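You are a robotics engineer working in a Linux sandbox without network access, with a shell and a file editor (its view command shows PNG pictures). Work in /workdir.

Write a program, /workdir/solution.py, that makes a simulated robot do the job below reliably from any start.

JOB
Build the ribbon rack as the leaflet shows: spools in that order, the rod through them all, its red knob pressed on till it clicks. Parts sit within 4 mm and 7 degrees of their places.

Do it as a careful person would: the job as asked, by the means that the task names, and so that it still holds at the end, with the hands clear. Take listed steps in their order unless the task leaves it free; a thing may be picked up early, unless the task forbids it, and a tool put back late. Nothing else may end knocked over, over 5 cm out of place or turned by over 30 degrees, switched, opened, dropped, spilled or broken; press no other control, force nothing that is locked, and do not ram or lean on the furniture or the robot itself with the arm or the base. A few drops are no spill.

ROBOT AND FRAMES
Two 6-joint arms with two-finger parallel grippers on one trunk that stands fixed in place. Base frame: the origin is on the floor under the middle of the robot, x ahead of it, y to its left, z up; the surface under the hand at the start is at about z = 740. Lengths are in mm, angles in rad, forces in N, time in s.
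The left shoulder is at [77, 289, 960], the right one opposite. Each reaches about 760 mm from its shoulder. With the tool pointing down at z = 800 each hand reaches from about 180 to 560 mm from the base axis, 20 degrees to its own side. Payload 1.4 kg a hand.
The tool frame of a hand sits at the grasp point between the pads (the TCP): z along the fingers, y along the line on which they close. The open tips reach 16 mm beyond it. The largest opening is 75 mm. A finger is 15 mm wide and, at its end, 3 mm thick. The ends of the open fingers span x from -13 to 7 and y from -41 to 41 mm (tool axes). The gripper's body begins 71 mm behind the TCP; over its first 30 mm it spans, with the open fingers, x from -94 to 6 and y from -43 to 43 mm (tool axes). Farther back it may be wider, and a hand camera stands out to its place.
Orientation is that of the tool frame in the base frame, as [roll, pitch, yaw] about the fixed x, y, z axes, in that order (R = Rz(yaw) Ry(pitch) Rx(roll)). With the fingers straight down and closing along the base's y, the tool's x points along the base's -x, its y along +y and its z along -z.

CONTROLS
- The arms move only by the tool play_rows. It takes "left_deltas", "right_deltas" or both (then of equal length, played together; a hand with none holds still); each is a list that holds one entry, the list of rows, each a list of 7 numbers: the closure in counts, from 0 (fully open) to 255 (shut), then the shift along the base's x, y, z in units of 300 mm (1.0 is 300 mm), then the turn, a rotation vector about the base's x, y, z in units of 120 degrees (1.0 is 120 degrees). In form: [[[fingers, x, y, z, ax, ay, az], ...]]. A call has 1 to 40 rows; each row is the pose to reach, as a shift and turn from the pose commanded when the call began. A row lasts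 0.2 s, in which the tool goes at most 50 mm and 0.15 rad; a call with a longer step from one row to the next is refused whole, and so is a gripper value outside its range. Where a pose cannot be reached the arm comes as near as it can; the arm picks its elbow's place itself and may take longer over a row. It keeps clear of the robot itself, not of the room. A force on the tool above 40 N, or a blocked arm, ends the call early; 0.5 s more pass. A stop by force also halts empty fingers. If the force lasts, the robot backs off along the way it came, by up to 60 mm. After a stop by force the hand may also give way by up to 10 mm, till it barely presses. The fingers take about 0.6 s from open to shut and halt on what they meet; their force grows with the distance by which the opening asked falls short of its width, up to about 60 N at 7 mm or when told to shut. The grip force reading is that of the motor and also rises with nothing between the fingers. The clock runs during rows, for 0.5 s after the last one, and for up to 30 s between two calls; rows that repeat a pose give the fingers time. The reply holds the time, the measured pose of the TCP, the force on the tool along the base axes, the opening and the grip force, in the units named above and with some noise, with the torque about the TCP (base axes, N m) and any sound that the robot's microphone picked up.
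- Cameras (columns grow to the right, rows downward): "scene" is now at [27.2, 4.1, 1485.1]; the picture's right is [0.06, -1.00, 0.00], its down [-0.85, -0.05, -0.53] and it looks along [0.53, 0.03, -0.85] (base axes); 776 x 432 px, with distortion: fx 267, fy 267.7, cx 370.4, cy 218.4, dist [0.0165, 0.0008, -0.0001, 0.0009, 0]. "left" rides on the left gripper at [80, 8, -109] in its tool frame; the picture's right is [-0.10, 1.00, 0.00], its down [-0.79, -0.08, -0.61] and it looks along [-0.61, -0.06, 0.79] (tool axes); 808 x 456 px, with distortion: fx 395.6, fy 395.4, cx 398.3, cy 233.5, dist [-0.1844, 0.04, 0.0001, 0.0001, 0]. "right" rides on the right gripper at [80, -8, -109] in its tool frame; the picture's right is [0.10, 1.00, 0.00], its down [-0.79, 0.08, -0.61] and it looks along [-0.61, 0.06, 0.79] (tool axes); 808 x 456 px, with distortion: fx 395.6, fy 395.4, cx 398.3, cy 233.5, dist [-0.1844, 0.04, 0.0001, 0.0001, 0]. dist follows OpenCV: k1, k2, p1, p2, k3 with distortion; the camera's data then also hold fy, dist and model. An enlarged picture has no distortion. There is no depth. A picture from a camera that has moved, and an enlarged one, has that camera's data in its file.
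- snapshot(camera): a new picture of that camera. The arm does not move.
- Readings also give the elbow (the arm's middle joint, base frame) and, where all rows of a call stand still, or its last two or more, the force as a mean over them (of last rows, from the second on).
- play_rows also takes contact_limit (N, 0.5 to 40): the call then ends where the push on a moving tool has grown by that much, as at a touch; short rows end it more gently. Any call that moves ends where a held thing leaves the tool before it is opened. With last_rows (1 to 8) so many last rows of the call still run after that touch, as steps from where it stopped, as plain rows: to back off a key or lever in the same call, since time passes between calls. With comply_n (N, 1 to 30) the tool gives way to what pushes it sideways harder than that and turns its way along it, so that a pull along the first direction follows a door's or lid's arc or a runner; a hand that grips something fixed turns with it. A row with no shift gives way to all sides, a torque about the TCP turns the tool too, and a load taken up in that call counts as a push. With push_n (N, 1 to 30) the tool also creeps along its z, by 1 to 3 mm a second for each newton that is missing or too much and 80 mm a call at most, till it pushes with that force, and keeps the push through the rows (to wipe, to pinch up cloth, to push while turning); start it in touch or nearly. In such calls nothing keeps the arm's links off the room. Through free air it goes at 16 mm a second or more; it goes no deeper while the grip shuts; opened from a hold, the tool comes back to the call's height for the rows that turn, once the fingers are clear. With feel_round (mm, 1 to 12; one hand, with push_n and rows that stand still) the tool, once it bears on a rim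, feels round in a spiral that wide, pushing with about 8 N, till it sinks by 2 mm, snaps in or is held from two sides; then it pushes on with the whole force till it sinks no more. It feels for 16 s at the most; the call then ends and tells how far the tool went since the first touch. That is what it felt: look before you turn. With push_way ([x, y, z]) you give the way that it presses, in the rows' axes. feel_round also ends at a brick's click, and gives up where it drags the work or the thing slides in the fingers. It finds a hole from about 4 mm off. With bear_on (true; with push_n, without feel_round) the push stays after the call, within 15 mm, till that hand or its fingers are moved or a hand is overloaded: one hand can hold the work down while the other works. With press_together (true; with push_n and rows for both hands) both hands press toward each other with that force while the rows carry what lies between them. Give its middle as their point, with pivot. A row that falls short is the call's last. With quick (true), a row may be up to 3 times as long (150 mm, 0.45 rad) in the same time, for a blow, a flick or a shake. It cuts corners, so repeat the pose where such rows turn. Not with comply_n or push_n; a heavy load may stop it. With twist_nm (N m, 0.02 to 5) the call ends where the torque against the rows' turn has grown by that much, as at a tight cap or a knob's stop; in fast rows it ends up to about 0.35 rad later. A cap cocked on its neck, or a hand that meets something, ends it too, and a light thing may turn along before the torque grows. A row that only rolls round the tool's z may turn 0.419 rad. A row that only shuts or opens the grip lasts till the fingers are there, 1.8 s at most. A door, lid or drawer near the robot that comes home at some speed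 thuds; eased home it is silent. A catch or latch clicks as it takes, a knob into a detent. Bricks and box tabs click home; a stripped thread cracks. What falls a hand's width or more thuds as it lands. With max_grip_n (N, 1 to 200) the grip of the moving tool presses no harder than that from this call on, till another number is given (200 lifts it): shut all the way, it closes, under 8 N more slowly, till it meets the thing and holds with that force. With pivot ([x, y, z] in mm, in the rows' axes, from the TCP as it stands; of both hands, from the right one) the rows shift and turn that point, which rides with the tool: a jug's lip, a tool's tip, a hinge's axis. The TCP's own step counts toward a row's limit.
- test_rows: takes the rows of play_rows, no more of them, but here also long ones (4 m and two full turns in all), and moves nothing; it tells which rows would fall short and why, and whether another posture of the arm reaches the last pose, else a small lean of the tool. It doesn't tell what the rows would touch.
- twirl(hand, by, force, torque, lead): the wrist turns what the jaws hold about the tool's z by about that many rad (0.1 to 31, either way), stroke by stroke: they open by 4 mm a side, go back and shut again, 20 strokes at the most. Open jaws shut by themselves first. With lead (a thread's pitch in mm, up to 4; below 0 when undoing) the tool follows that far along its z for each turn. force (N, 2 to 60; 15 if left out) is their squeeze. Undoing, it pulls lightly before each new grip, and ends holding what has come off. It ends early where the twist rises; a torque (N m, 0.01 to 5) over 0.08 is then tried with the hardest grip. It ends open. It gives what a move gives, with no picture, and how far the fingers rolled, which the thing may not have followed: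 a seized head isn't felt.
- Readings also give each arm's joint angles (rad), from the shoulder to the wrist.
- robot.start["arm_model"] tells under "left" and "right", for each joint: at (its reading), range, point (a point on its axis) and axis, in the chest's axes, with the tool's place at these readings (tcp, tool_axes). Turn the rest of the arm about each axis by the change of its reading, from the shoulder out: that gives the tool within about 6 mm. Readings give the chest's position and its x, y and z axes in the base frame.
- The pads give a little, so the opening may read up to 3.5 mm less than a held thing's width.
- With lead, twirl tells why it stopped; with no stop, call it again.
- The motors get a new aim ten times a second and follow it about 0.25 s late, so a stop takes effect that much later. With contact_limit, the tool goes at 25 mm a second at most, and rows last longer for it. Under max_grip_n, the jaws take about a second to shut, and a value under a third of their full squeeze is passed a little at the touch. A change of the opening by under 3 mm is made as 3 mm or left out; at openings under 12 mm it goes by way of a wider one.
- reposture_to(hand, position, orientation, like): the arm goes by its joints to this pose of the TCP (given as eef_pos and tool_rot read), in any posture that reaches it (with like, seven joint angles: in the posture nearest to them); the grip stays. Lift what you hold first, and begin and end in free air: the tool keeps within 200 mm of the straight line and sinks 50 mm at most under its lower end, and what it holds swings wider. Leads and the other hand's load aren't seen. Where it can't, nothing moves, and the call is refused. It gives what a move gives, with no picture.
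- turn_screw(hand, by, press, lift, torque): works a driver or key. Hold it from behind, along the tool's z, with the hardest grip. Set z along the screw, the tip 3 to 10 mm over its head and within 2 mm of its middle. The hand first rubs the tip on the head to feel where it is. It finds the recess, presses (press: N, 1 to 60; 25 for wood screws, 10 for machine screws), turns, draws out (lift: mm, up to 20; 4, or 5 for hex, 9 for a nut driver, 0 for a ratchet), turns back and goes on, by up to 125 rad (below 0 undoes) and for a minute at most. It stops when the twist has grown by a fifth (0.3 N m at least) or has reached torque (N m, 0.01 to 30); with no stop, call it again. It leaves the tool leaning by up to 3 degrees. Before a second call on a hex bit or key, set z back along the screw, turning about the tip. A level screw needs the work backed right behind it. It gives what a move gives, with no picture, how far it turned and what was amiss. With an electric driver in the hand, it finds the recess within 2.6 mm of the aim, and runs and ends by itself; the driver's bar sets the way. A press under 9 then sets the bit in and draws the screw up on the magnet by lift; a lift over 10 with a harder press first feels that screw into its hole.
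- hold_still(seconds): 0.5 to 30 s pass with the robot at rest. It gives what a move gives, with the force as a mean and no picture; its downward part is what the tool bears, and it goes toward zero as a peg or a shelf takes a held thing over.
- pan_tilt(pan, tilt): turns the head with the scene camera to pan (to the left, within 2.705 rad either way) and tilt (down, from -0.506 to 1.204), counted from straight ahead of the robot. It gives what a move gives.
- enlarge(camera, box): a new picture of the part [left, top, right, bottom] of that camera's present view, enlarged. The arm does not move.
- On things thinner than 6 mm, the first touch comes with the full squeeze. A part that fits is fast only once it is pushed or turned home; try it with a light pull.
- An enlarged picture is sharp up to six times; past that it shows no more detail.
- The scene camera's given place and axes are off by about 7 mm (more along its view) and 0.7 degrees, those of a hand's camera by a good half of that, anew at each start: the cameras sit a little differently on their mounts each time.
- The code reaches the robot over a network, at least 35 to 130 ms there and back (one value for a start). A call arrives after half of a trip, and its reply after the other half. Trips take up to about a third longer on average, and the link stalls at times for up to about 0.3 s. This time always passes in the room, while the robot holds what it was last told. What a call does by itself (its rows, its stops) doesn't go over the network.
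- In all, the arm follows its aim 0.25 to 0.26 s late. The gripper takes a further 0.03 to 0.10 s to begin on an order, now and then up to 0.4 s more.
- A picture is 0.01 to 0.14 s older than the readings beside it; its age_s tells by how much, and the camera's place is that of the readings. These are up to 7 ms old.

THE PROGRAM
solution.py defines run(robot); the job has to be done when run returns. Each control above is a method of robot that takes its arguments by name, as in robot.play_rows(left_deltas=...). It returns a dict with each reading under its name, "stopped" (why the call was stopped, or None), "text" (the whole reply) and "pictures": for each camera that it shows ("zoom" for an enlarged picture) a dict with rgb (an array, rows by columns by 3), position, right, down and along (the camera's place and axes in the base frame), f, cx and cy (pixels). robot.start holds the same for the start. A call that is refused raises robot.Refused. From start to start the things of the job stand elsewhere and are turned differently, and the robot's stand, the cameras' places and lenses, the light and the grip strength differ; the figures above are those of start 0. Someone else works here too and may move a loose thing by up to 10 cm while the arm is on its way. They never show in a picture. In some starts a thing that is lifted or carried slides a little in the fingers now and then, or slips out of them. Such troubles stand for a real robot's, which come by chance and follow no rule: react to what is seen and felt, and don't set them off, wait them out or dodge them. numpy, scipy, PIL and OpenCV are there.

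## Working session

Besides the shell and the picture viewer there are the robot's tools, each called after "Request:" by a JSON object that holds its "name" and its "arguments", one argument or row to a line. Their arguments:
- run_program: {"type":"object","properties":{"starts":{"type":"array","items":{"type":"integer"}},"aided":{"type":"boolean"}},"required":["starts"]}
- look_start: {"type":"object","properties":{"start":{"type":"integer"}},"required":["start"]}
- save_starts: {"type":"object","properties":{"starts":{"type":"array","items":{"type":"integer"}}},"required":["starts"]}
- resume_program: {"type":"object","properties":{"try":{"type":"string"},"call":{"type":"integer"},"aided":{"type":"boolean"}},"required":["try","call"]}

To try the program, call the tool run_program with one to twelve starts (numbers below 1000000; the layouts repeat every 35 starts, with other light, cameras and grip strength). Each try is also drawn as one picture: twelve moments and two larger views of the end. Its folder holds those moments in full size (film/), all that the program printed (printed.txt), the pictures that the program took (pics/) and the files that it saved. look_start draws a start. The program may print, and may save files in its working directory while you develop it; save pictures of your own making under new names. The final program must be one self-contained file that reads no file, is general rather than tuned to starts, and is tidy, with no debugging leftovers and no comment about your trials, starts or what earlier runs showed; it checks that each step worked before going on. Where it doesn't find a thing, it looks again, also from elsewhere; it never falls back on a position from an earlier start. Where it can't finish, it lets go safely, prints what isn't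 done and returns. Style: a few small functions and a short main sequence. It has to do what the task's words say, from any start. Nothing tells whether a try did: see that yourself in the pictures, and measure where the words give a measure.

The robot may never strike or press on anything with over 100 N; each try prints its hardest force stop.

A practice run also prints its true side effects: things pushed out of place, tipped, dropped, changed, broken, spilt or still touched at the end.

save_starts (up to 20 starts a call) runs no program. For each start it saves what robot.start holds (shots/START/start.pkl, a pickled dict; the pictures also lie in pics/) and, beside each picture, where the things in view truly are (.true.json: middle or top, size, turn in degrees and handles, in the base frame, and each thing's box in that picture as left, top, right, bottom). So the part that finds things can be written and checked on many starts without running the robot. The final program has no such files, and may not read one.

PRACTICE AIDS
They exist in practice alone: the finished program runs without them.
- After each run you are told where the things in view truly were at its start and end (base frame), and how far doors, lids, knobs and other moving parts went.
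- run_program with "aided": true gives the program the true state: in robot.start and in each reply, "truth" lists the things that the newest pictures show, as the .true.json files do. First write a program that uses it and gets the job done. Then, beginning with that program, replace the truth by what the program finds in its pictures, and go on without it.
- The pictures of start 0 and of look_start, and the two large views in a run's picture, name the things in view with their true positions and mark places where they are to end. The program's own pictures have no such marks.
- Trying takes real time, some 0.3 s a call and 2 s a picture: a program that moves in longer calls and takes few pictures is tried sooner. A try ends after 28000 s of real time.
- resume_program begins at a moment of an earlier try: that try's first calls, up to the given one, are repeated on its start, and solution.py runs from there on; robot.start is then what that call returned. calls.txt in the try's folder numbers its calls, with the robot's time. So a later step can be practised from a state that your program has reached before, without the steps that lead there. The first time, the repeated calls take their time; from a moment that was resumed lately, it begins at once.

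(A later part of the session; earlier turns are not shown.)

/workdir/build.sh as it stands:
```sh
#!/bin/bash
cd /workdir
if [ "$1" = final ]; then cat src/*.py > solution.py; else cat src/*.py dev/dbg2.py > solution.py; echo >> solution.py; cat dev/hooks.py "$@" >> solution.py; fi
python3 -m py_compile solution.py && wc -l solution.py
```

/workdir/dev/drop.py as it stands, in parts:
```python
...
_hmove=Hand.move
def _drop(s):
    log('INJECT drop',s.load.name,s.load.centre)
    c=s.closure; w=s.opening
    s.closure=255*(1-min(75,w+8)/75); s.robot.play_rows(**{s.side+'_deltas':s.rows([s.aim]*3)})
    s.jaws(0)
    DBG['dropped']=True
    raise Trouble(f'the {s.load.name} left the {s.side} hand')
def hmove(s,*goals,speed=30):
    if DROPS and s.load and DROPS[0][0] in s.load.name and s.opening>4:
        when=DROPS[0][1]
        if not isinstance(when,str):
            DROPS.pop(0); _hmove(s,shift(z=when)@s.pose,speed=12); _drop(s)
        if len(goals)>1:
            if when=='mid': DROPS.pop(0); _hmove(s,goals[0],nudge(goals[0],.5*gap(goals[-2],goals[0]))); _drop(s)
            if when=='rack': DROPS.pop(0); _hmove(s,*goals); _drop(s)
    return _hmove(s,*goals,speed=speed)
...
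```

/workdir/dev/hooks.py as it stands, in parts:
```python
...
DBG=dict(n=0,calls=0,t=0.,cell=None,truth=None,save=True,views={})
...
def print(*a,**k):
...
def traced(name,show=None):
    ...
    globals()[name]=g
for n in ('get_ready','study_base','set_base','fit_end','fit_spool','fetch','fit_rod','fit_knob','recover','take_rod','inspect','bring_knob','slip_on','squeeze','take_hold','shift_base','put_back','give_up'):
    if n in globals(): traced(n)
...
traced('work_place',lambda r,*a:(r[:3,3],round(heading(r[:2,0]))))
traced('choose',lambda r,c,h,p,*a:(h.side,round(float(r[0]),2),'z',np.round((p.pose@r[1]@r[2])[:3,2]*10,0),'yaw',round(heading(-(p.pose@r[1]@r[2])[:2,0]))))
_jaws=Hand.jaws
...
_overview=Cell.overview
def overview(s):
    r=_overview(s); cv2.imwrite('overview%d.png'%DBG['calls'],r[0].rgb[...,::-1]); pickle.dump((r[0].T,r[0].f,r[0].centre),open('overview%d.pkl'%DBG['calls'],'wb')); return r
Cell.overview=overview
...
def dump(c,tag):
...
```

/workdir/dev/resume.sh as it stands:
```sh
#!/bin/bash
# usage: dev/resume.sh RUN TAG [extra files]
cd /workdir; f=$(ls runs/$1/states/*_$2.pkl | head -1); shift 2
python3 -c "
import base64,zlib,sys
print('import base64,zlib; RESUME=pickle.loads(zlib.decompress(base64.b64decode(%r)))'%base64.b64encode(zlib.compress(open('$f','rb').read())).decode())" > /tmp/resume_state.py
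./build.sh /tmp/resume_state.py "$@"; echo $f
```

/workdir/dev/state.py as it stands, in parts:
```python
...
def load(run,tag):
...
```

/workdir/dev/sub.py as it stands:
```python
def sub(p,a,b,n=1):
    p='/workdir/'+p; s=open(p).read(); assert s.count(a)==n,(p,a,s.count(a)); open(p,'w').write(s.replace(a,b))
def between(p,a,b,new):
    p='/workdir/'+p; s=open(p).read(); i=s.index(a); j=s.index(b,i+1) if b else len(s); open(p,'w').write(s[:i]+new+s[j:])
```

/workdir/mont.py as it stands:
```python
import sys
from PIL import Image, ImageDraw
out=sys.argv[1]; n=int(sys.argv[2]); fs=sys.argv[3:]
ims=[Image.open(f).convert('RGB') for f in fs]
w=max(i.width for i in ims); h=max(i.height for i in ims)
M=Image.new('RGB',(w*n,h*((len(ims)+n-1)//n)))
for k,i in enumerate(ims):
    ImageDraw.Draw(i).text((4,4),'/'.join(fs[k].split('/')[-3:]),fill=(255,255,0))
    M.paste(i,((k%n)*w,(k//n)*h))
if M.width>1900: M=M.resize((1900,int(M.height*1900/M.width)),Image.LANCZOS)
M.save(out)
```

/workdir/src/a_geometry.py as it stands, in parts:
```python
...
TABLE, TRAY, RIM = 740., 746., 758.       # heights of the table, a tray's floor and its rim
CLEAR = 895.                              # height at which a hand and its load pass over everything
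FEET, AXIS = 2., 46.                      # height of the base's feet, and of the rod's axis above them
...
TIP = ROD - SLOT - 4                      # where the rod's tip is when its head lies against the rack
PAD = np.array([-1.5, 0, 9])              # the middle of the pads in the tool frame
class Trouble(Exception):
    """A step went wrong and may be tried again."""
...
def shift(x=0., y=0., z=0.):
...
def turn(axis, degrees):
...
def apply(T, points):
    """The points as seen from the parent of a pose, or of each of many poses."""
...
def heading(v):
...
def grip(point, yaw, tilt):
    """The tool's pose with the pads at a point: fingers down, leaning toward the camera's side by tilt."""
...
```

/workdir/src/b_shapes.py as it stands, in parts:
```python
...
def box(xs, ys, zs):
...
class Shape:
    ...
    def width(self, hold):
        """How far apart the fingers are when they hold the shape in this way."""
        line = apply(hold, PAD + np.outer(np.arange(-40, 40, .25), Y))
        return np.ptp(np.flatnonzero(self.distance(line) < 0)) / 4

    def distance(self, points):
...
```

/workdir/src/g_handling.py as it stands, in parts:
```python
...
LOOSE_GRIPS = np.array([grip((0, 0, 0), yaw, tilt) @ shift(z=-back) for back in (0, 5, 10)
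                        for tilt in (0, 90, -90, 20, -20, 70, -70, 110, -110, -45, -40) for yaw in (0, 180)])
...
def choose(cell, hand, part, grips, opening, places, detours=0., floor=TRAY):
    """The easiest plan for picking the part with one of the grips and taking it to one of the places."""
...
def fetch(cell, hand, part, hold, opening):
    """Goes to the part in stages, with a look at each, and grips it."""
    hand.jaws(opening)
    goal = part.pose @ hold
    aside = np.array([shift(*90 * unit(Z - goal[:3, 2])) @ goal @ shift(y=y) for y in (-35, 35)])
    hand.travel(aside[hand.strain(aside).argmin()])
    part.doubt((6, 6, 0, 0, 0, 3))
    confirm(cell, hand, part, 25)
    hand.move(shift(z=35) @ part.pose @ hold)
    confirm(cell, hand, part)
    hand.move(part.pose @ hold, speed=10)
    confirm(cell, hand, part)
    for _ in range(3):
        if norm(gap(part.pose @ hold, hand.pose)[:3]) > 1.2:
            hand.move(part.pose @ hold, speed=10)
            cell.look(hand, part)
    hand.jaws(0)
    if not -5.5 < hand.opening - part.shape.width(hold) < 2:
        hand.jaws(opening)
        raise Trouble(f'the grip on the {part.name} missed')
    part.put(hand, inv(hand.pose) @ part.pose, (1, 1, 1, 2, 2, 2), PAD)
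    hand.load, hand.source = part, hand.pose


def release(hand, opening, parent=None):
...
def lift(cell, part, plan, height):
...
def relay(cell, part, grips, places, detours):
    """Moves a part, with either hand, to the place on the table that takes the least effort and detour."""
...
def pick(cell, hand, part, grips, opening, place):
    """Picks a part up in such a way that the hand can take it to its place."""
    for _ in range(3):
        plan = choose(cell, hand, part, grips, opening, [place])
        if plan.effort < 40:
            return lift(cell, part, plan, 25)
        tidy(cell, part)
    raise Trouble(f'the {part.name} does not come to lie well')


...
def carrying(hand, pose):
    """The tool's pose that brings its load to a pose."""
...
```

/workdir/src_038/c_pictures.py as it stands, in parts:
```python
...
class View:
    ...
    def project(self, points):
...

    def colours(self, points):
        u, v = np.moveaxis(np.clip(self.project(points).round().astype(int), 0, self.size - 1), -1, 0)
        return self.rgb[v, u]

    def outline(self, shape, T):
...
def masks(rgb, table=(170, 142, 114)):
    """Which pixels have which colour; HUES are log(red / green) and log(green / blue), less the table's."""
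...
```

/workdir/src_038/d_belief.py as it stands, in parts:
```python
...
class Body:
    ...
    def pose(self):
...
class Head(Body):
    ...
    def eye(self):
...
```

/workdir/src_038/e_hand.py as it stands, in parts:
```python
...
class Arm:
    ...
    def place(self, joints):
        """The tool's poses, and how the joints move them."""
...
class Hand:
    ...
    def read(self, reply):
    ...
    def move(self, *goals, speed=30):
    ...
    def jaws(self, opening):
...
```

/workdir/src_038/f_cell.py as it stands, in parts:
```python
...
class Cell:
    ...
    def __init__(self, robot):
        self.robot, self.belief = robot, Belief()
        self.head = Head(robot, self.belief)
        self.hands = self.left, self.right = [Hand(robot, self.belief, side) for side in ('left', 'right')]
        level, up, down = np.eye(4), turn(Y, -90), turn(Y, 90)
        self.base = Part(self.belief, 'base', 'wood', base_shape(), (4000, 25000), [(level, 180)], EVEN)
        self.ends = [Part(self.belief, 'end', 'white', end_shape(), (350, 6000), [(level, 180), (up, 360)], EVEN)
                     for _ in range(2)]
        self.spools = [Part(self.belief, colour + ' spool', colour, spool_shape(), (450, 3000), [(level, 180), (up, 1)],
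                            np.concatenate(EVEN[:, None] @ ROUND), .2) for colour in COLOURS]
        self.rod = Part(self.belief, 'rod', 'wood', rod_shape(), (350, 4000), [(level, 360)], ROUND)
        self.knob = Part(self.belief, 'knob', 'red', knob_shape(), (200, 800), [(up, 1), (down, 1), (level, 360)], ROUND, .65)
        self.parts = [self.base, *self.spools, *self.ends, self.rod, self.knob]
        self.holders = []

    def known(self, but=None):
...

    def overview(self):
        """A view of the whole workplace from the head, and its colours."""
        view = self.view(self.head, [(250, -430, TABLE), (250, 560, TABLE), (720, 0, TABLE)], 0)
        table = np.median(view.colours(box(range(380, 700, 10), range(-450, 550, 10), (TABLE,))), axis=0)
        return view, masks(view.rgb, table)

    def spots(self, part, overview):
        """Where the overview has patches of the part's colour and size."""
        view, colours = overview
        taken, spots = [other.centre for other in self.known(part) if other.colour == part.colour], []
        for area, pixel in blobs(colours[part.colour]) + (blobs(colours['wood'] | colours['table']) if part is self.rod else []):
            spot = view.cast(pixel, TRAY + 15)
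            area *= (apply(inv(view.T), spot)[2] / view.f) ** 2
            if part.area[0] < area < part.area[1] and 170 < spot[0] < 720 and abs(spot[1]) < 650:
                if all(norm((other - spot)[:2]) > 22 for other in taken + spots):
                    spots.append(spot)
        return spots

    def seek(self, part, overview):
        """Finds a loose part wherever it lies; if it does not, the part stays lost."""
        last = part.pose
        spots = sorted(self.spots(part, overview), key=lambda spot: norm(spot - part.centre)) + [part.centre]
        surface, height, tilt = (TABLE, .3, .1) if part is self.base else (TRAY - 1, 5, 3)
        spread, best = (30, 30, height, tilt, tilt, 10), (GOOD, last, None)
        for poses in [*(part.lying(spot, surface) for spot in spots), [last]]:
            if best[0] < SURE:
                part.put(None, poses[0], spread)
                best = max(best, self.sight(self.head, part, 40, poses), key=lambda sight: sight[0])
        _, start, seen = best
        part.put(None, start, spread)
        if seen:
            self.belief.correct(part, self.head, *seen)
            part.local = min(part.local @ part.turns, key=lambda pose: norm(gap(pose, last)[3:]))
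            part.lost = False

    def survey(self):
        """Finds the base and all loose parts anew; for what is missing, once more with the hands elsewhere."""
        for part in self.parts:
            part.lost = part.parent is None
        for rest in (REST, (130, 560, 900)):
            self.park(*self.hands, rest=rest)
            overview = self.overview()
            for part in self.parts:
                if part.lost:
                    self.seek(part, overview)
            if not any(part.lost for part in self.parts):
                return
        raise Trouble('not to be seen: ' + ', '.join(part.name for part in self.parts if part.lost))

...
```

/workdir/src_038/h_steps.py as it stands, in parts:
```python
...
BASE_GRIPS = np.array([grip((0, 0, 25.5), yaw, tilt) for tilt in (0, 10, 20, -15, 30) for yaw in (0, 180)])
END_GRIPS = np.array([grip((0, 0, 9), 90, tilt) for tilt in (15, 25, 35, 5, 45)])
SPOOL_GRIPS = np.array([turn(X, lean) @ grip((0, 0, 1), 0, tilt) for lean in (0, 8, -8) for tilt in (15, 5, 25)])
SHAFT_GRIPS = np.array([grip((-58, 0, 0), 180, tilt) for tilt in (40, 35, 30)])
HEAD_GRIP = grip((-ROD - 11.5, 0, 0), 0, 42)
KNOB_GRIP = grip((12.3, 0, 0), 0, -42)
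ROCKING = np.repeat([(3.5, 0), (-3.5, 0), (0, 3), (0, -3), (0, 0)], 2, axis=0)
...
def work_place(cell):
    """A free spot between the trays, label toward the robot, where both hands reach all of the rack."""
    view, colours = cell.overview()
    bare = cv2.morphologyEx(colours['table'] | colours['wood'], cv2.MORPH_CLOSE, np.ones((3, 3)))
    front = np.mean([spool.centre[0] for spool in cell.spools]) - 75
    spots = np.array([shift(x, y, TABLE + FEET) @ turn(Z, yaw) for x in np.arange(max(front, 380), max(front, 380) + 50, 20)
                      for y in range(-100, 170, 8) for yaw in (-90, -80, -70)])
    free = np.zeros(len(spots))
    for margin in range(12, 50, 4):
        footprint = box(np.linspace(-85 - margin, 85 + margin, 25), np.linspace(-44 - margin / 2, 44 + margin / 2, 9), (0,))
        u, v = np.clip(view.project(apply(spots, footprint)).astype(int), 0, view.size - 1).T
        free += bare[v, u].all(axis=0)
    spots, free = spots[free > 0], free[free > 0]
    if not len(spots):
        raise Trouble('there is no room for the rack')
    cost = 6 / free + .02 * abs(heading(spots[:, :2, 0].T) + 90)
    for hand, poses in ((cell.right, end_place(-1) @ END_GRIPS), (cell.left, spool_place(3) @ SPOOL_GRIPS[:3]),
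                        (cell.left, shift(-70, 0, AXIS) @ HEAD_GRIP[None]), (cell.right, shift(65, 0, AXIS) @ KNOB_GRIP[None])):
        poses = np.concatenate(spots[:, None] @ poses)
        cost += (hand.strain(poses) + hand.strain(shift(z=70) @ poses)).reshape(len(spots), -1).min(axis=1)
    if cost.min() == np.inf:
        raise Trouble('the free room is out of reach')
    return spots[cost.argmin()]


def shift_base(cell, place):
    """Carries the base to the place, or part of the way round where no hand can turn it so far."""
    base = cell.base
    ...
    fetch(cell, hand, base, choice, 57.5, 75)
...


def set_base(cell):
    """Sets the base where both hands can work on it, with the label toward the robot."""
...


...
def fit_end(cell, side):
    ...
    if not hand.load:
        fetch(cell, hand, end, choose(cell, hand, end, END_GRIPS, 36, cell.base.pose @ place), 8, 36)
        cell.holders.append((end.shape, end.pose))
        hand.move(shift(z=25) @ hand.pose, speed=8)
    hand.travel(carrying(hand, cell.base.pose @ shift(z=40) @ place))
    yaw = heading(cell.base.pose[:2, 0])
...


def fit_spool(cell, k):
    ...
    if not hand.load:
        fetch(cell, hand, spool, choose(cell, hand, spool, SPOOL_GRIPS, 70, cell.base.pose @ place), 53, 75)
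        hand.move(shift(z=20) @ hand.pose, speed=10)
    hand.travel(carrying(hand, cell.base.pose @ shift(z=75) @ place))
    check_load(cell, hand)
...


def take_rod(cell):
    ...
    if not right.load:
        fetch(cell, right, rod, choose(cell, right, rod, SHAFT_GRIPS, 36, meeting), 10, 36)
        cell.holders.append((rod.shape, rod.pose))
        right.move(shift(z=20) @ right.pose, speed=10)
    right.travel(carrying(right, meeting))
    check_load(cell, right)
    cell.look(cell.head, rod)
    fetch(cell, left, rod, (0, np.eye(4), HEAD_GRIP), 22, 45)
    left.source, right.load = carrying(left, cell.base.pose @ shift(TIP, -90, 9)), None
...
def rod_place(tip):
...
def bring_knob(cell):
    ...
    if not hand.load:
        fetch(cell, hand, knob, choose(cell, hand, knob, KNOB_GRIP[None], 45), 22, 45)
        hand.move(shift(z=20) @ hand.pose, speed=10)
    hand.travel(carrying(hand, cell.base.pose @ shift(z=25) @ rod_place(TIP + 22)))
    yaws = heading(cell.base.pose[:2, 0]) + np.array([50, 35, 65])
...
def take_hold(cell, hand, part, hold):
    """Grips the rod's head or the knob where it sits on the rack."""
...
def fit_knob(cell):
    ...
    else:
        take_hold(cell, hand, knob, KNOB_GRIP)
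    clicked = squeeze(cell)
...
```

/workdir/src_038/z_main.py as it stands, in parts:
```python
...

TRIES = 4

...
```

```bash
cd /workdir && python3 - <<'E'
exec(open('dev/sub.py').read())
G='src/g_handling.py'; H='src/h_steps.py'; F='src/f_cell.py'
sub('src/b_shapes.py','''        line = apply(hold, PAD + np.outer(np.arange(-40, 40, .25), Y))
        return np.ptp(np.flatnonzero(self.distance(line) < 0)) / 4
''','''        between = box((-6, -3, 0, 3, 6), np.arange(-40, 40, .25), (-6, -3, 0, 3, 6))
        inside = between[self.distance(apply(hold, PAD + between)) < 0, 1]
        return inside.max(initial=0) - inside.min(initial=0)
''')
sub(G,"if not -5.5 < hand.opening - part.shape.width(hold) < 2:","if not -4.5 < hand.opening - part.shape.width(hold) < 4:")
# cell: keep the last overview's bare table
between(F,'    def overview(','    def spots','''    def overview(self):
        """Takes a view of the whole workplace from the head, and sorts its colours."""
        self.top = self.view(self.head, [(250, -430, TABLE), (250, 560, TABLE), (720, 0, TABLE)], 0)
        table = np.median(self.top.colours(box(range(380, 700, 10), range(-450, 550, 10), (TABLE,))), axis=0)
        self.colours = masks(self.top.rgb, table)

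    def bare(self, points):
        """Whether the overview shows nothing but the table, or wood, under each point."""
        bare = cv2.morphologyEx(self.colours['table'] | self.colours['wood'], cv2.MORPH_CLOSE, np.ones((3, 3)))
        return self.top.colours(points * (1, 1, 0) + TABLE * Z, bare) > 0

''')
sub(F,'''    def spots(self, part, overview):
        """Where the overview has patches of the part's colour and size."""
        view, colours = overview
''','''    def spots(self, part):
        """Where the overview has patches of the part's colour and size."""
        view, colours = self.top, self.colours
''')
sub(F,'def seek(self, part, overview):','def seek(self, part):')
sub(F,'self.spots(part, overview)','self.spots(part)')
sub(F,'            overview = self.overview()\n','            self.overview()\n')
sub(F,'self.seek(part, overview)','self.seek(part)')
sub(F,'        self.holders = []\n','        self.holders, self.top, self.colours = [], None, None\n')
sub('src/c_pictures.py','''    def colours(self, points):
        u, v = np.moveaxis(np.clip(self.project(points).round().astype(int), 0, self.size - 1), -1, 0)
        return self.rgb[v, u]
''','''    def colours(self, points, mask=None):
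        u, v = np.moveaxis(np.clip(self.project(points).round().astype(int), 0, self.size - 1), -1, 0)
        return (self.rgb if mask is None else mask)[v, u]
''')
sub(H,'''    view, colours = cell.overview()
    bare = cv2.morphologyEx(colours['table'] | colours['wood'], cv2.MORPH_CLOSE, np.ones((3, 3)))
''','''    cell.overview()
''')
sub(H,'''        u, v = np.clip(view.project(apply(spots, footprint)).astype(int), 0, view.size - 1).T
        free += bare[v, u].all(axis=0)
''','''        free += cell.bare(apply(spots, footprint)).all(axis=1)
''')
between(H,'def shift_base','def set_base','')
sub(H,'''            shift_base(cell, place)
''','''            relay(cell, base, BASE_GRIPS, [place, *shift(20) @ place @ turn(Z, [50, -50])], (0, 5, 5))
''')
sub(H,'''        fetch(cell, hand, end, choose(cell, hand, end, END_GRIPS, 36, cell.base.pose @ place), 8, 36)
        cell.holders.append((end.shape, end.pose))
        hand.move(shift(z=25) @ hand.pose, speed=8)
''','''        pick(cell, hand, end, END_GRIPS, 36, cell.base.pose @ place)
''')
sub(H,'''        fetch(cell, hand, spool, choose(cell, hand, spool, SPOOL_GRIPS, 70, cell.base.pose @ place), 53, 75)
        hand.move(shift(z=20) @ hand.pose, speed=10)
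''','''        pick(cell, hand, spool, SPOOL_GRIPS, 75, cell.base.pose @ place)
''')
sub(H,'''        fetch(cell, right, rod, choose(cell, right, rod, SHAFT_GRIPS, 36, meeting), 10, 36)
        cell.holders.append((rod.shape, rod.pose))
        right.move(shift(z=20) @ right.pose, speed=10)
''','''        pick(cell, right, rod, SHAFT_GRIPS, 36, meeting)
''')
sub(H,"fetch(cell, left, rod, (0, np.eye(4), HEAD_GRIP), 22, 45)","fetch(cell, left, rod, HEAD_GRIP, 45)")
sub(H,'''        fetch(cell, hand, knob, choose(cell, hand, knob, KNOB_GRIP[None], 45), 22, 45)
        hand.move(shift(z=20) @ hand.pose, speed=10)
''','''        pick(cell, hand, knob, KNOB_GRIPS, 45, cell.base.pose @ rod_place(TIP + 22))
''')
sub(H,"SHAFT_GRIPS = np.array([grip((-58, 0, 0), 180, tilt) for tilt in (40, 35, 30)])","SHAFT_GRIPS = np.array([grip((-58, 0, z), 180, tilt) for z in (0, 4) for tilt in (40, 35, 30)])")
sub(H,"KNOB_GRIP = grip((12.3, 0, 0), 0, -42)","KNOB_GRIPS = np.array([grip((12.3, 0, 0), 0, tilt) for tilt in (-42, -28, -15)])")
sub(H,"shift(65, 0, AXIS) @ KNOB_GRIP[None]","shift(65, 0, AXIS) @ KNOB_GRIPS[:1]")
sub(H,"take_hold(cell, hand, knob, KNOB_GRIP)","take_hold(cell, hand, knob, KNOB_GRIPS[0])")
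sub('src/z_main.py','TRIES = 4','TRIES = 5')
K='dev/hooks.py'
sub(K,"traced('choose',lambda r,c,h,p,*a:(h.side,round(float(r[0]),2),'z',np.round((p.pose@r[1]@r[2])[:3,2]*10,0),'yaw',round(heading(-(p.pose@r[1]@r[2])[:2,0]))))",
"traced('choose',lambda r,c,h,p,*a:(h.side,p.name,round(float(r.effort),2),'z',np.round((p.pose@r.turn@r.grip)[:3,2]*10,0),'yaw',round(heading(-(p.pose@r.turn@r.grip)[:2,0])),'to',r.place[:3,3],np.round(r.place[:3,0]*10)))")
sub(K,"'shift_base',","'relay','tidy',")
sub(K,"r=_overview(s); cv2.imwrite('overview%d.png'%DBG['calls'],r[0].rgb[...,::-1]); pickle.dump((r[0].T,r[0].f,r[0].centre),open('overview%d.pkl'%DBG['calls'],'wb')); return r","_overview(s); cv2.imwrite('overview%d.png'%DBG['calls'],s.top.rgb[...,::-1])")
E
grep -n holders src/*.py
```

```text
src/f_cell.py:25:        self.holders, self.top, self.colours = [], None, None
src/g_handling.py:20:        for other, T in [(part.shape, part.pose) for part in cell.known(but) if part.parent is not hand] + cell.holders:
```

```bash
cd /workdir && python3 - <<'E'
exec(open('dev/sub.py').read())
G='src/g_handling.py'; F='src/f_cell.py'
sub(G,'''    """Picks a part up in such a way that the hand can take it to its place."""
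    for _ in range(3):
        plan = choose(cell, hand, part, grips, opening, [place])
        if plan.effort < 40:
            return lift(cell, part, plan, 25)
''','''    """Picks a part up so that the hand can take it to its place. Its holder stays an obstacle of the part's size."""
    holder = part.shape, part.pose
    for _ in range(3):
        plan = choose(cell, hand, part, grips, opening, [place])
        if plan.effort < 40:
            lift(cell, part, plan, 25)
            cell.holders.append(holder)
            return
''')
sub(F,'''        for part in self.parts:
            part.lost = part.parent is None
''','''        self.holders = []
        for part in self.parts:
            part.lost = part.parent is None
''')
sub('dev/drop.py',"    s.jaws(0)\n","    s.robot.hold_still(seconds=.5); s.opening=0.\n")
sub('dev/drop.py',"    DBG['dropped']=True\n","    release(s,40)\n")
E
cat > /tmp/t.py <<'E'
exec(open('/workdir/dev/state.py').read())
c=load('038_start35','fit_end1')
print([round(p.shape.width(g),1) for p,g in ((c.base,BASE_GRIPS[0]),(c.base,BASE_GRIPS[-1]),(c.ends[0],END_GRIPS[0]),(c.ends[0],END_GRIPS[-1]),(c.spools[0],SPOOL_GRIPS[0]),(c.spools[0],SPOOL_GRIPS[-1]),(c.rod,SHAFT_GRIPS[0]),(c.rod,SHAFT_GRIPS[-1]),(c.rod,HEAD_GRIP),(c.knob,KNOB_GRIPS[0]))])
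for p in (c.ends[0],c.spools[0],c.rod,c.knob): print(p.name,sorted({round(p.shape.width(shift(*p.middle)@g)) for g in LOOSE_GRIPS}))
E
python3 /tmp/t.py
cat > /tmp/x.py <<'E'
DROPS=[('end','mid'),('red spool','mid'),('rod',35),('knob','mid')]
E
dev/resume.sh 038_start35 fit_end1 dev/drop.py /tmp/x.py
```

```text
[np.float64(57.0), np.float64(57.0), np.float64(8.0), np.float64(8.0), np.float64(50.0), np.float64(49.5), np.float64(9.5), np.float64(9.5), np.float64(21.5), np.float64(21.5)]
end [28, 56]
red spool [49, 50, 52, 53, 54]
rod [6, 9, 10]
knob [20, 21, 22]
1584 solution.py
runs/038_start35/states/066_fit_end1.pkl
```

Request:
{"name": "resume_program", "arguments": {
  "try": "038_start35",
  "call": 66,
  "aided": true
}}

```text
start 35: the program ran to its end; ended at 105 s after 23 calls; force stops 0; side effects: none; picture: runs/040_start35/film.png
truly, at the start (base frame, mm): ribbon rack base middle [451.0, -31.0, 759.0], turned -150.0 degrees; red ribbon spool middle [429.0, 216.0, 773.0], turned -6.0 degrees; yellow ribbon spool middle [310.0, 329.0, 773.0], turned -6.0 degrees; teal ribbon spool middle [439.0, 316.0, 773.0], turned -6.0 degrees; purple ribbon spool middle [299.0, 230.0, 773.0], turned -6.0 degrees; white rack end middle [465.0, -261.0, 781.0], turned -103.0 degrees; white rack end middle [451.0, -319.0, 781.0], turned -103.0 degrees; wooden ribbon rod middle [316.0, -281.0, 760.0], turned -100.0 degrees; red end knob middle [388.0, -366.0, 754.0], turned -103.0 degrees; ribbon spool tray middle [369.0, 273.0, 749.0], turned -96.0 degrees; ribbon rod tray middle [384.0, -298.0, 748.0], turned -103.0 degrees; iron type holder middle [590.0, 240.0, 750.0], turned -90.0 degrees; roller handle middle [590.0, -261.0, 765.0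], turned -90.0 degrees
truly, at the end (base frame, mm): ribbon rack base middle [386.0, -29.0, 759.0], turned -90.0 degrees; red ribbon spool middle [429.0, 216.0, 773.0], turned -6.0 degrees; yellow ribbon spool middle [310.0, 329.0, 773.0], turned -6.0 degrees; teal ribbon spool middle [439.0, 316.0, 773.0], turned -6.0 degrees; purple ribbon spool middle [299.0, 230.0, 773.0], turned -6.0 degrees; white rack end middle [426.0, -173.0, 775.0], turned -96.0 degrees; white rack end middle [451.0, -319.0, 781.0], turned -103.0 degrees; wooden ribbon rod middle [316.0, -281.0, 760.0], turned -98.0 degrees; red end knob middle [388.0, -366.0, 754.0], turned -103.0 degrees; ribbon rod tray middle [384.0, -298.0, 748.0], turned -103.0 degrees; roller handle middle [590.0, -261.0, 765.0], turned -90.0 degrees; ribbon spool tray middle [369.0, 273.0, 749.0], turned -96.0 degrees; ribbon rack leaflet middle [812.0, 3.0, 873.0], turned -83.0 degrees
[88] CRASH 88 AttributeError("'NoneType' object has no attribute 'name'") ['run', 'run', 'attempt', 'attempt', 'fit_end', 'travel', 'hmove', '_drop']
[88] VERDICT BAD [207.6 352.5 363.3 314.  264.  264.7  94.1 240. ]
```

```bash
cd /workdir && python3 - <<'E'
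exec(open('dev/sub.py').read())
sub('dev/drop.py',"    release(s,40)\n    raise Trouble(f'the {s.load.name} left the {s.side} hand')","    n=s.load.name; release(s,40)\n    raise Trouble(f'the {n} left the {s.side} hand')")
E
dev/resume.sh 038_start35 fit_end1 dev/drop.py /tmp/x.py
```

```text
1584 solution.py
runs/038_start35/states/066_fit_end1.pkl
```

Request:
{"name": "resume_program", "arguments": {
  "try": "038_start35",
  "call": 66,
  "aided": true
}}

```text
start 35: the program ran to its end; ended at 661 s after 533 calls; force stops 0; side effects: none; picture: runs/041_start35/film.png
truly, at the start (base frame, mm): ribbon rack base middle [451.0, -31.0, 759.0], turned -150.0 degrees; red ribbon spool middle [429.0, 216.0, 773.0], turned -6.0 degrees; yellow ribbon spool middle [310.0, 329.0, 773.0], turned -6.0 degrees; teal ribbon spool middle [439.0, 316.0, 773.0], turned -6.0 degrees; purple ribbon spool middle [299.0, 230.0, 773.0], turned -6.0 degrees; white rack end middle [465.0, -261.0, 781.0], turned -103.0 degrees; white rack end middle [451.0, -319.0, 781.0], turned -103.0 degrees; wooden ribbon rod middle [316.0, -281.0, 760.0], turned -100.0 degrees; red end knob middle [388.0, -366.0, 754.0], turned -103.0 degrees; ribbon spool tray middle [369.0, 273.0, 749.0], turned -96.0 degrees; ribbon rod tray middle [384.0, -298.0, 748.0], turned -103.0 degrees; iron type holder middle [590.0, 240.0, 750.0], turned -90.0 degrees; roller handle middle [590.0, -261.0, 765.0], turned -90.0 degrees
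truly, at the end (base frame, mm): ribbon rack base middle [386.0, -29.0, 759.0], turned -90.0 degrees; red ribbon spool middle [386.0, 13.0, 787.0], turned 0.0 degrees; yellow ribbon spool middle [386.0, -15.0, 788.0], turned 0.0 degrees; teal ribbon spool middle [386.0, -43.0, 787.0], turned -180.0 degrees; purple ribbon spool middle [386.0, -71.0, 788.0], turned -180.0 degrees; white rack end middle [387.0, -88.0, 781.0], turned -90.0 degrees; white rack end middle [386.0, 30.0, 781.0], turned -89.0 degrees; wooden ribbon rod middle [386.0, -27.0, 787.0], turned 1.0 degrees; red end knob middle [387.0, -103.0, 787.0], turned -179.0 degrees; ribbon rod tray middle [383.0, -302.0, 748.0], turned -102.0 degrees; ribbon spool tray middle [370.0, 273.0, 749.0], turned -96.0 degrees
[88] Trouble: the end left the right hand.
[209] Trouble: the red spool left the left hand.
[402] Trouble: the rod left the right hand.
[507] Trouble: the knob left the right hand.
[598] VERDICT good [0.6 0.5 0.5 0.6 1.4 1.5 1.  0. ]
```

```bash
cd /workdir && d=runs/041_start35; grep "INJECT\|SOUND\|PRINT\|choose\|tidy\|SHORT\|STOP\|DEPTH" $d/log.txt | cut -c1-170; python3 mont.py /tmp/m.png 2 $d/overview*.png
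```

```text
[66 0s]   = choose ('right', 'end', 0.57, 'z', array([  3.,  -1., -10.]), 'yaw', -14, 'to', array([380.9, -86.7, 788.1]), array([ -0., -10.,   0.]))
[84 101s] INJECT drop end [ 419.  -173.3  870.1]
[88 105s] PRINT Trouble: the end left the right hand.
[101 111s]   = choose ('right', 'end', 0.5, 'z', array([  3.,  -0., -10.]), 'yaw', -7, 'to', array([381.1, -86.5, 788. ]), array([ -0., -10.,  -0.]))
[141 157s]   = choose ('right', 'end', 0.75, 'z', array([  3.,  -1., -10.]), 'yaw', -14, 'to', array([381.6,  30.6, 788.1]), array([ -0., -10.,  -0.]))
[189 208s]   = choose ('left', 'red spool', 0.72, 'z', array([ -0.,  -2., -10.]), 'yaw', -96, 'to', array([381.8,  13.3, 788.1]), array([ -0., -10.,  -0.]))
[205 228s] INJECT drop red spool [403.4 114.8 887.1]
[206 230s]    SOUND heard thud
[209 233s] PRINT Trouble: the red spool left the left hand.
[222 252s]   = choose ('left', 'red spool', 0.72, 'z', array([ -0.,  -2., -10.]), 'yaw', -93, 'to', array([382.4,  12.8, 788. ]), array([ -0., -10.,  -0.]))
[259 288s]   = choose ('left', 'yellow spool', 0.73, 'z', array([  0.,   3., -10.]), 'yaw', 84, 'to', array([382.8, -16.2, 788. ]), array([ -0., -10.,  -0.]))
[302 336s]   = choose ('left', 'teal spool', 0.74, 'z', array([  0.,   3., -10.]), 'yaw', 84, 'to', array([382.7, -44.4, 788. ]), array([ -0., -10.,  -0.]))
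[341 382s]   = choose ('left', 'purple spool', 0.88, 'z', array([ -0.,  -2., -10.]), 'yaw', -96, 'to', array([382.7, -72.8, 788. ]), array([ -0., -10.,  -0.]))
[383 426s]   = choose ('right', 'rod', 0.64, 'z', array([ 2.,  6., -8.]), 'yaw', 76, 'to', array([340., -50., 900.]), array([  0., -10.,   0.]))
[398 441s] INJECT drop rod [ 304.5 -282.3  792.2]
[402 445s] PRINT Trouble: the rod left the right hand.
[409 453s]   = choose ('right', 'rod', 1.56, 'z', array([ 5.,  2., -9.]), 'yaw', 21, 'to', array([340., -50., 900.]), array([  0., -10.,   0.]))
[491 540s]   = choose ('right', 'knob', 1.18, 'z', array([ 2., -7., -7.]), 'yaw', -75, 'to', array([ 383.7, -129.6,  788.1]), array([ -0., -10.,   0.]))
[503 557s] INJECT drop knob [ 379.9 -254.8  884.1]
[504 558s]    SOUND heard thud
[507 561s] PRINT Trouble: the knob left the right hand.
[514 573s]   = choose ('right', 'knob', 1.15, 'z', array([ 5., -5., -7.]), 'yaw', -45, 'to', array([ 383.6, -129.1,  788.1]), array([ -0., -10.,  -0.]))
[566 625s] DEPTH 0.4 8.844244157203121 [ 2.2  0.4 -2. ] [-0.8  0.8  0.3] [59.3  0.1 45.3] [-13.3  -1.5   0.3   0.    0.   -0. ]
[573 634s]    SOUND heard snap
[598 656s] PRINT VERDICT good [0.6 0.5 0.5 0.6 1.4 1.5 1.  0. ]
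```

View /tmp/m.png

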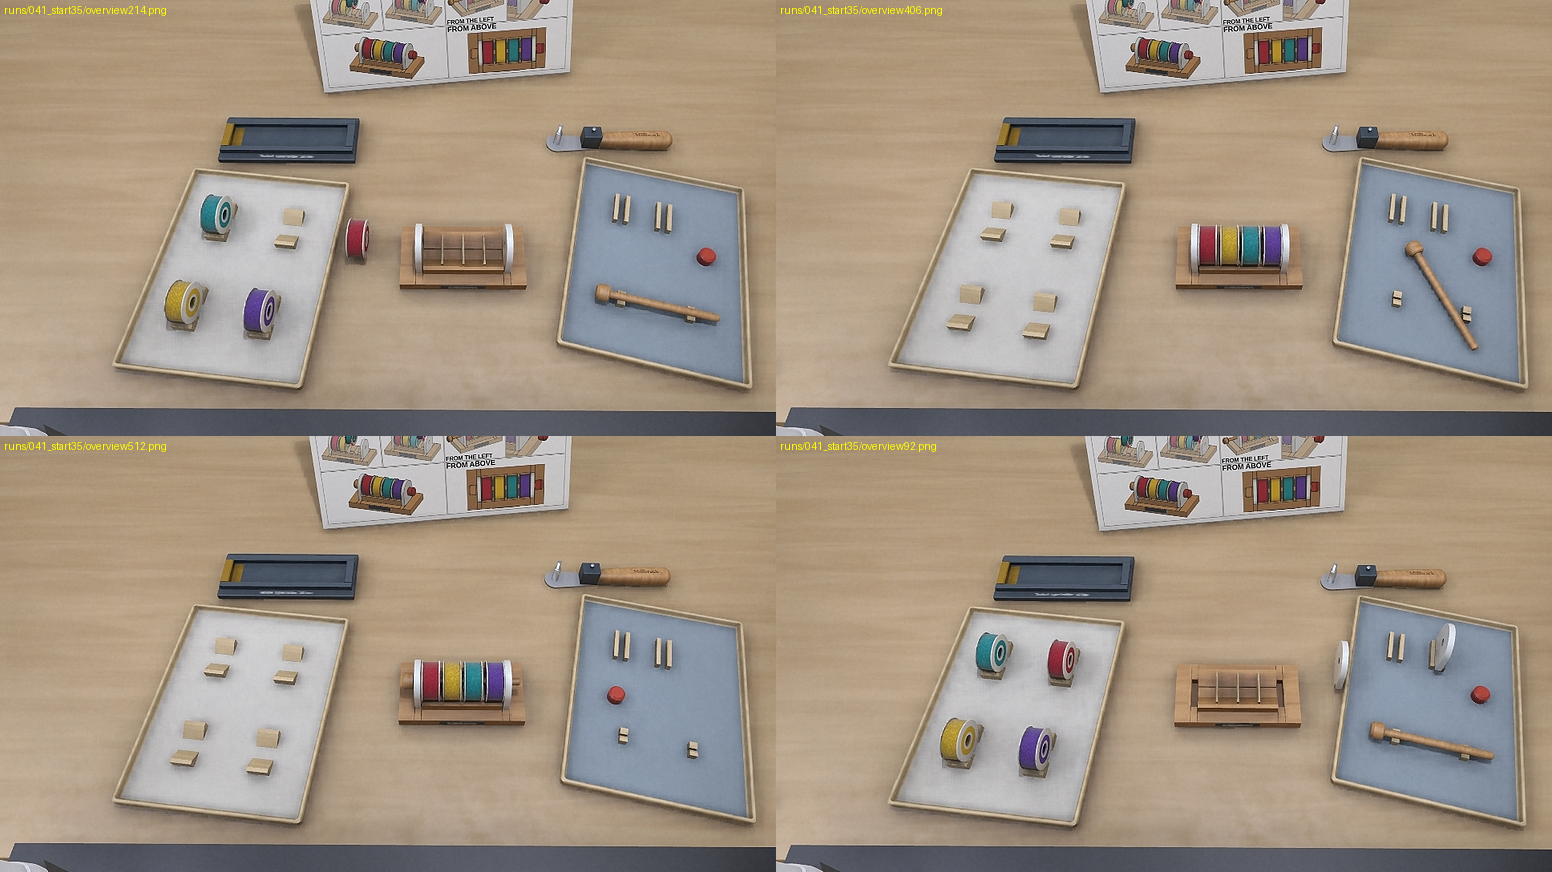

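```bash
cd /workdir && python3 - <<'E'
exec(open('dev/sub.py').read())
sub('dev/drop.py',"            if when=='rack':","""            if when=='tip':
                _,_,spot,yaw,tip=DROPS.pop(0); T=shift(*spot)@turn(Z,yaw)@turn(Y,tip)
                G=carrying(s,T); _hmove(s,goals[0],shift(z=CLEAR-G[2,3])@G,G); _drop(s)
            if when=='rack':""")
E
cat > /tmp/x.py <<'E'
DROPS=[('end','tip',(300,-60,800),-90,30),('red spool','tip',(290,80,800),-90,-40),('knob','tip',(300,-100,810),-90,20)]
E
dev/resume.sh 038_start35 fit_end1 dev/drop.py /tmp/x.py
```

```text
1587 solution.py
runs/038_start35/states/066_fit_end1.pkl
```

Request:
{"name": "resume_program", "arguments": {
  "try": "038_start35",
  "call": 66,
  "aided": true
}}

```text
start 35: the program ran to its end; ended at 162 s after 70 calls; force stops 0; side effects: none; picture: runs/042_start35/film.png
truly, at the start (base frame, mm): ribbon rack base middle [451.0, -31.0, 759.0], turned -150.0 degrees; red ribbon spool middle [429.0, 216.0, 773.0], turned -6.0 degrees; yellow ribbon spool middle [310.0, 329.0, 773.0], turned -6.0 degrees; teal ribbon spool middle [439.0, 316.0, 773.0], turned -6.0 degrees; purple ribbon spool middle [299.0, 230.0, 773.0], turned -6.0 degrees; white rack end middle [465.0, -261.0, 781.0], turned -103.0 degrees; white rack end middle [451.0, -319.0, 781.0], turned -103.0 degrees; wooden ribbon rod middle [316.0, -281.0, 760.0], turned -100.0 degrees; red end knob middle [388.0, -366.0, 754.0], turned -103.0 degrees; ribbon spool tray middle [369.0, 273.0, 749.0], turned -96.0 degrees; ribbon rod tray middle [384.0, -298.0, 748.0], turned -103.0 degrees; iron type holder middle [590.0, 240.0, 750.0], turned -90.0 degrees; roller handle middle [590.0, -261.0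, 765.0], turned -90.0 degrees
truly, at the end (base frame, mm): ribbon rack base middle [386.0, -29.0, 759.0], turned -90.0 degrees; red ribbon spool middle [429.0, 216.0, 773.0], turned -6.0 degrees; yellow ribbon spool middle [310.0, 329.0, 773.0], turned -6.0 degrees; teal ribbon spool middle [439.0, 316.0, 773.0], turned -6.0 degrees; purple ribbon spool middle [299.0, 230.0, 773.0], turned -6.0 degrees; white rack end middle [303.0, -87.0, 744.0], turned 109.0 degrees; white rack end middle [451.0, -319.0, 781.0], turned -103.0 degrees; wooden ribbon rod middle [316.0, -281.0, 760.0], turned -98.0 degrees; red end knob middle [388.0, -366.0, 754.0], turned -103.0 degrees; ribbon rod tray middle [384.0, -298.0, 748.0], turned -103.0 degrees; ribbon spool tray middle [369.0, 273.0, 749.0], turned -96.0 degrees
[84] Trouble: the end left the right hand.
[97] Trouble: the end is out of reach.
[109] Trouble: the end is out of reach.
[121] Trouble: the end is out of reach.
[133] Trouble: the end is out of reach.
[133] Not done: first end, second end, spool 1, spool 2, spool 3, spool 4, rod, knob, last look.
[135] VERDICT BAD [207.6 352.5 363.3 314.  264.  264.7  90.9 240. ]
```

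```bash
cd /workdir && d=runs/042_start35; grep "INJECT\|SOUND\|PRINT\|choose\|tidy\|SHORT\|STOP\|DEPTH" $d/log.txt | cut -c1-170 | head -50
```

```text
[66 0s]   = choose ('right', 'end', 0.57, 'z', array([  3.,  -1., -10.]), 'yaw', -14, 'to', array([380.9, -86.7, 788.1]), array([ -0., -10.,   0.]))
[80 100s] INJECT drop end [301.5 -57.7 795. ]
[84 104s] PRINT Trouble: the end left the right hand.
[97 110s]   = choose ('right', 'end', inf, 'z', array([ 3.,  9., -0.]), 'yaw', -18, 'to', array([380.8, -86.6, 788. ]), array([ -0., -10.,   0.]))
[97 110s] >> tidy end
[97 110s]   = choose ('left', 'end', inf, 'z', array([ 1., 10., -0.]), 'yaw', -93, 'to', array([281.6,  33. , 782. ]), array([10.,  0.,  0.]))
[97 110s]   = choose ('right', 'end', inf, 'z', array([ 1., 10., -0.]), 'yaw', -93, 'to', array([281.6,  33. , 782. ]), array([10.,  0.,  0.]))
[97 110s] PRINT Trouble: the end is out of reach.
[109 123s]   = choose ('right', 'end', inf, 'z', array([ 3.,  9., -0.]), 'yaw', -18, 'to', array([380.8, -86.4, 788. ]), array([ -0., -10.,  -0.]))
[109 123s] >> tidy end
[109 123s]   = choose ('left', 'end', inf, 'z', array([ 1., 10., -0.]), 'yaw', -94, 'to', array([281.6,  33.2, 782. ]), array([10.,  0.,  0.]))
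[109 123s]   = choose ('right', 'end', inf, 'z', array([ 1., 10., -0.]), 'yaw', -94, 'to', array([281.6,  33.2, 782. ]), array([10.,  0.,  0.]))
[109 123s] PRINT Trouble: the end is out of reach.
[121 135s]   = choose ('right', 'end', inf, 'z', array([ 3.,  9., -0.]), 'yaw', -18, 'to', array([380.8, -86.2, 788. ]), array([ -0., -10.,   0.]))
[121 135s] >> tidy end
[121 135s]   = choose ('left', 'end', inf, 'z', array([ 1., 10., -0.]), 'yaw', -93, 'to', array([281.6,  33.5, 782. ]), array([10.,  0.,  0.]))
[121 135s]   = choose ('right', 'end', inf, 'z', array([ 1., 10., -0.]), 'yaw', -93, 'to', array([281.6,  33.5, 782. ]), array([10.,  0.,  0.]))
[121 135s] PRINT Trouble: the end is out of reach.
[133 148s]   = choose ('right', 'end', inf, 'z', array([ 3.,  9., -0.]), 'yaw', -18, 'to', array([380.8, -85.9, 788.1]), array([ -0., -10.,   0.]))
[133 148s] >> tidy end
[133 148s]   = choose ('left', 'end', inf, 'z', array([ 1., 10., -0.]), 'yaw', -93, 'to', array([281.6,  33.7, 782. ]), array([10.,  0.,  0.]))
[133 148s]   = choose ('right', 'end', inf, 'z', array([ 1., 10., -0.]), 'yaw', -93, 'to', array([281.6,  33.7, 782. ]), array([10.,  0.,  0.]))
[133 148s] PRINT Trouble: the end is out of reach.
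[133 148s] PRINT Not done: first end, second end, spool 1, spool 2, spool 3, spool 4, rod, knob, last look.
[135 162s] PRINT VERDICT BAD [207.6 352.5 363.3 314.  264.  264.7  90.9 240. ]
```

```bash
cd /workdir && ls && cat build.sh && wc -l src/*.py && ls runs | tail -20
```

```text
__pycache__
build.sh
dev
mont.py
pics
pm.py
runs
shots
solution.py
src
src_025
src_029
src_038
start0
tab.py
#!/bin/bash
cd /workdir
if [ "$1" = final ]; then cat src/*.py > solution.py; else cat src/*.py dev/dbg2.py > solution.py; echo >> solution.py; cat dev/hooks.py "$@" >> solution.py; fi
python3 -m py_compile solution.py && wc -l solution.py
  103 src/a_geometry.py
  164 src/b_shapes.py
  145 src/c_pictures.py
  128 src/d_belief.py
  164 src/e_hand.py
  145 src/f_cell.py
  195 src/g_handling.py
  320 src/h_steps.py
   55 src/z_main.py
 1419 total
033_start27
034_start27
035_start27
036_start27
037_start15
037_start27
037_start28
037_start32
038_start27
038_start32
038_start35
038_start36
038_start37
038_start39
038_start40
038_start41
039_start35
040_start35
041_start35
042_start35
```

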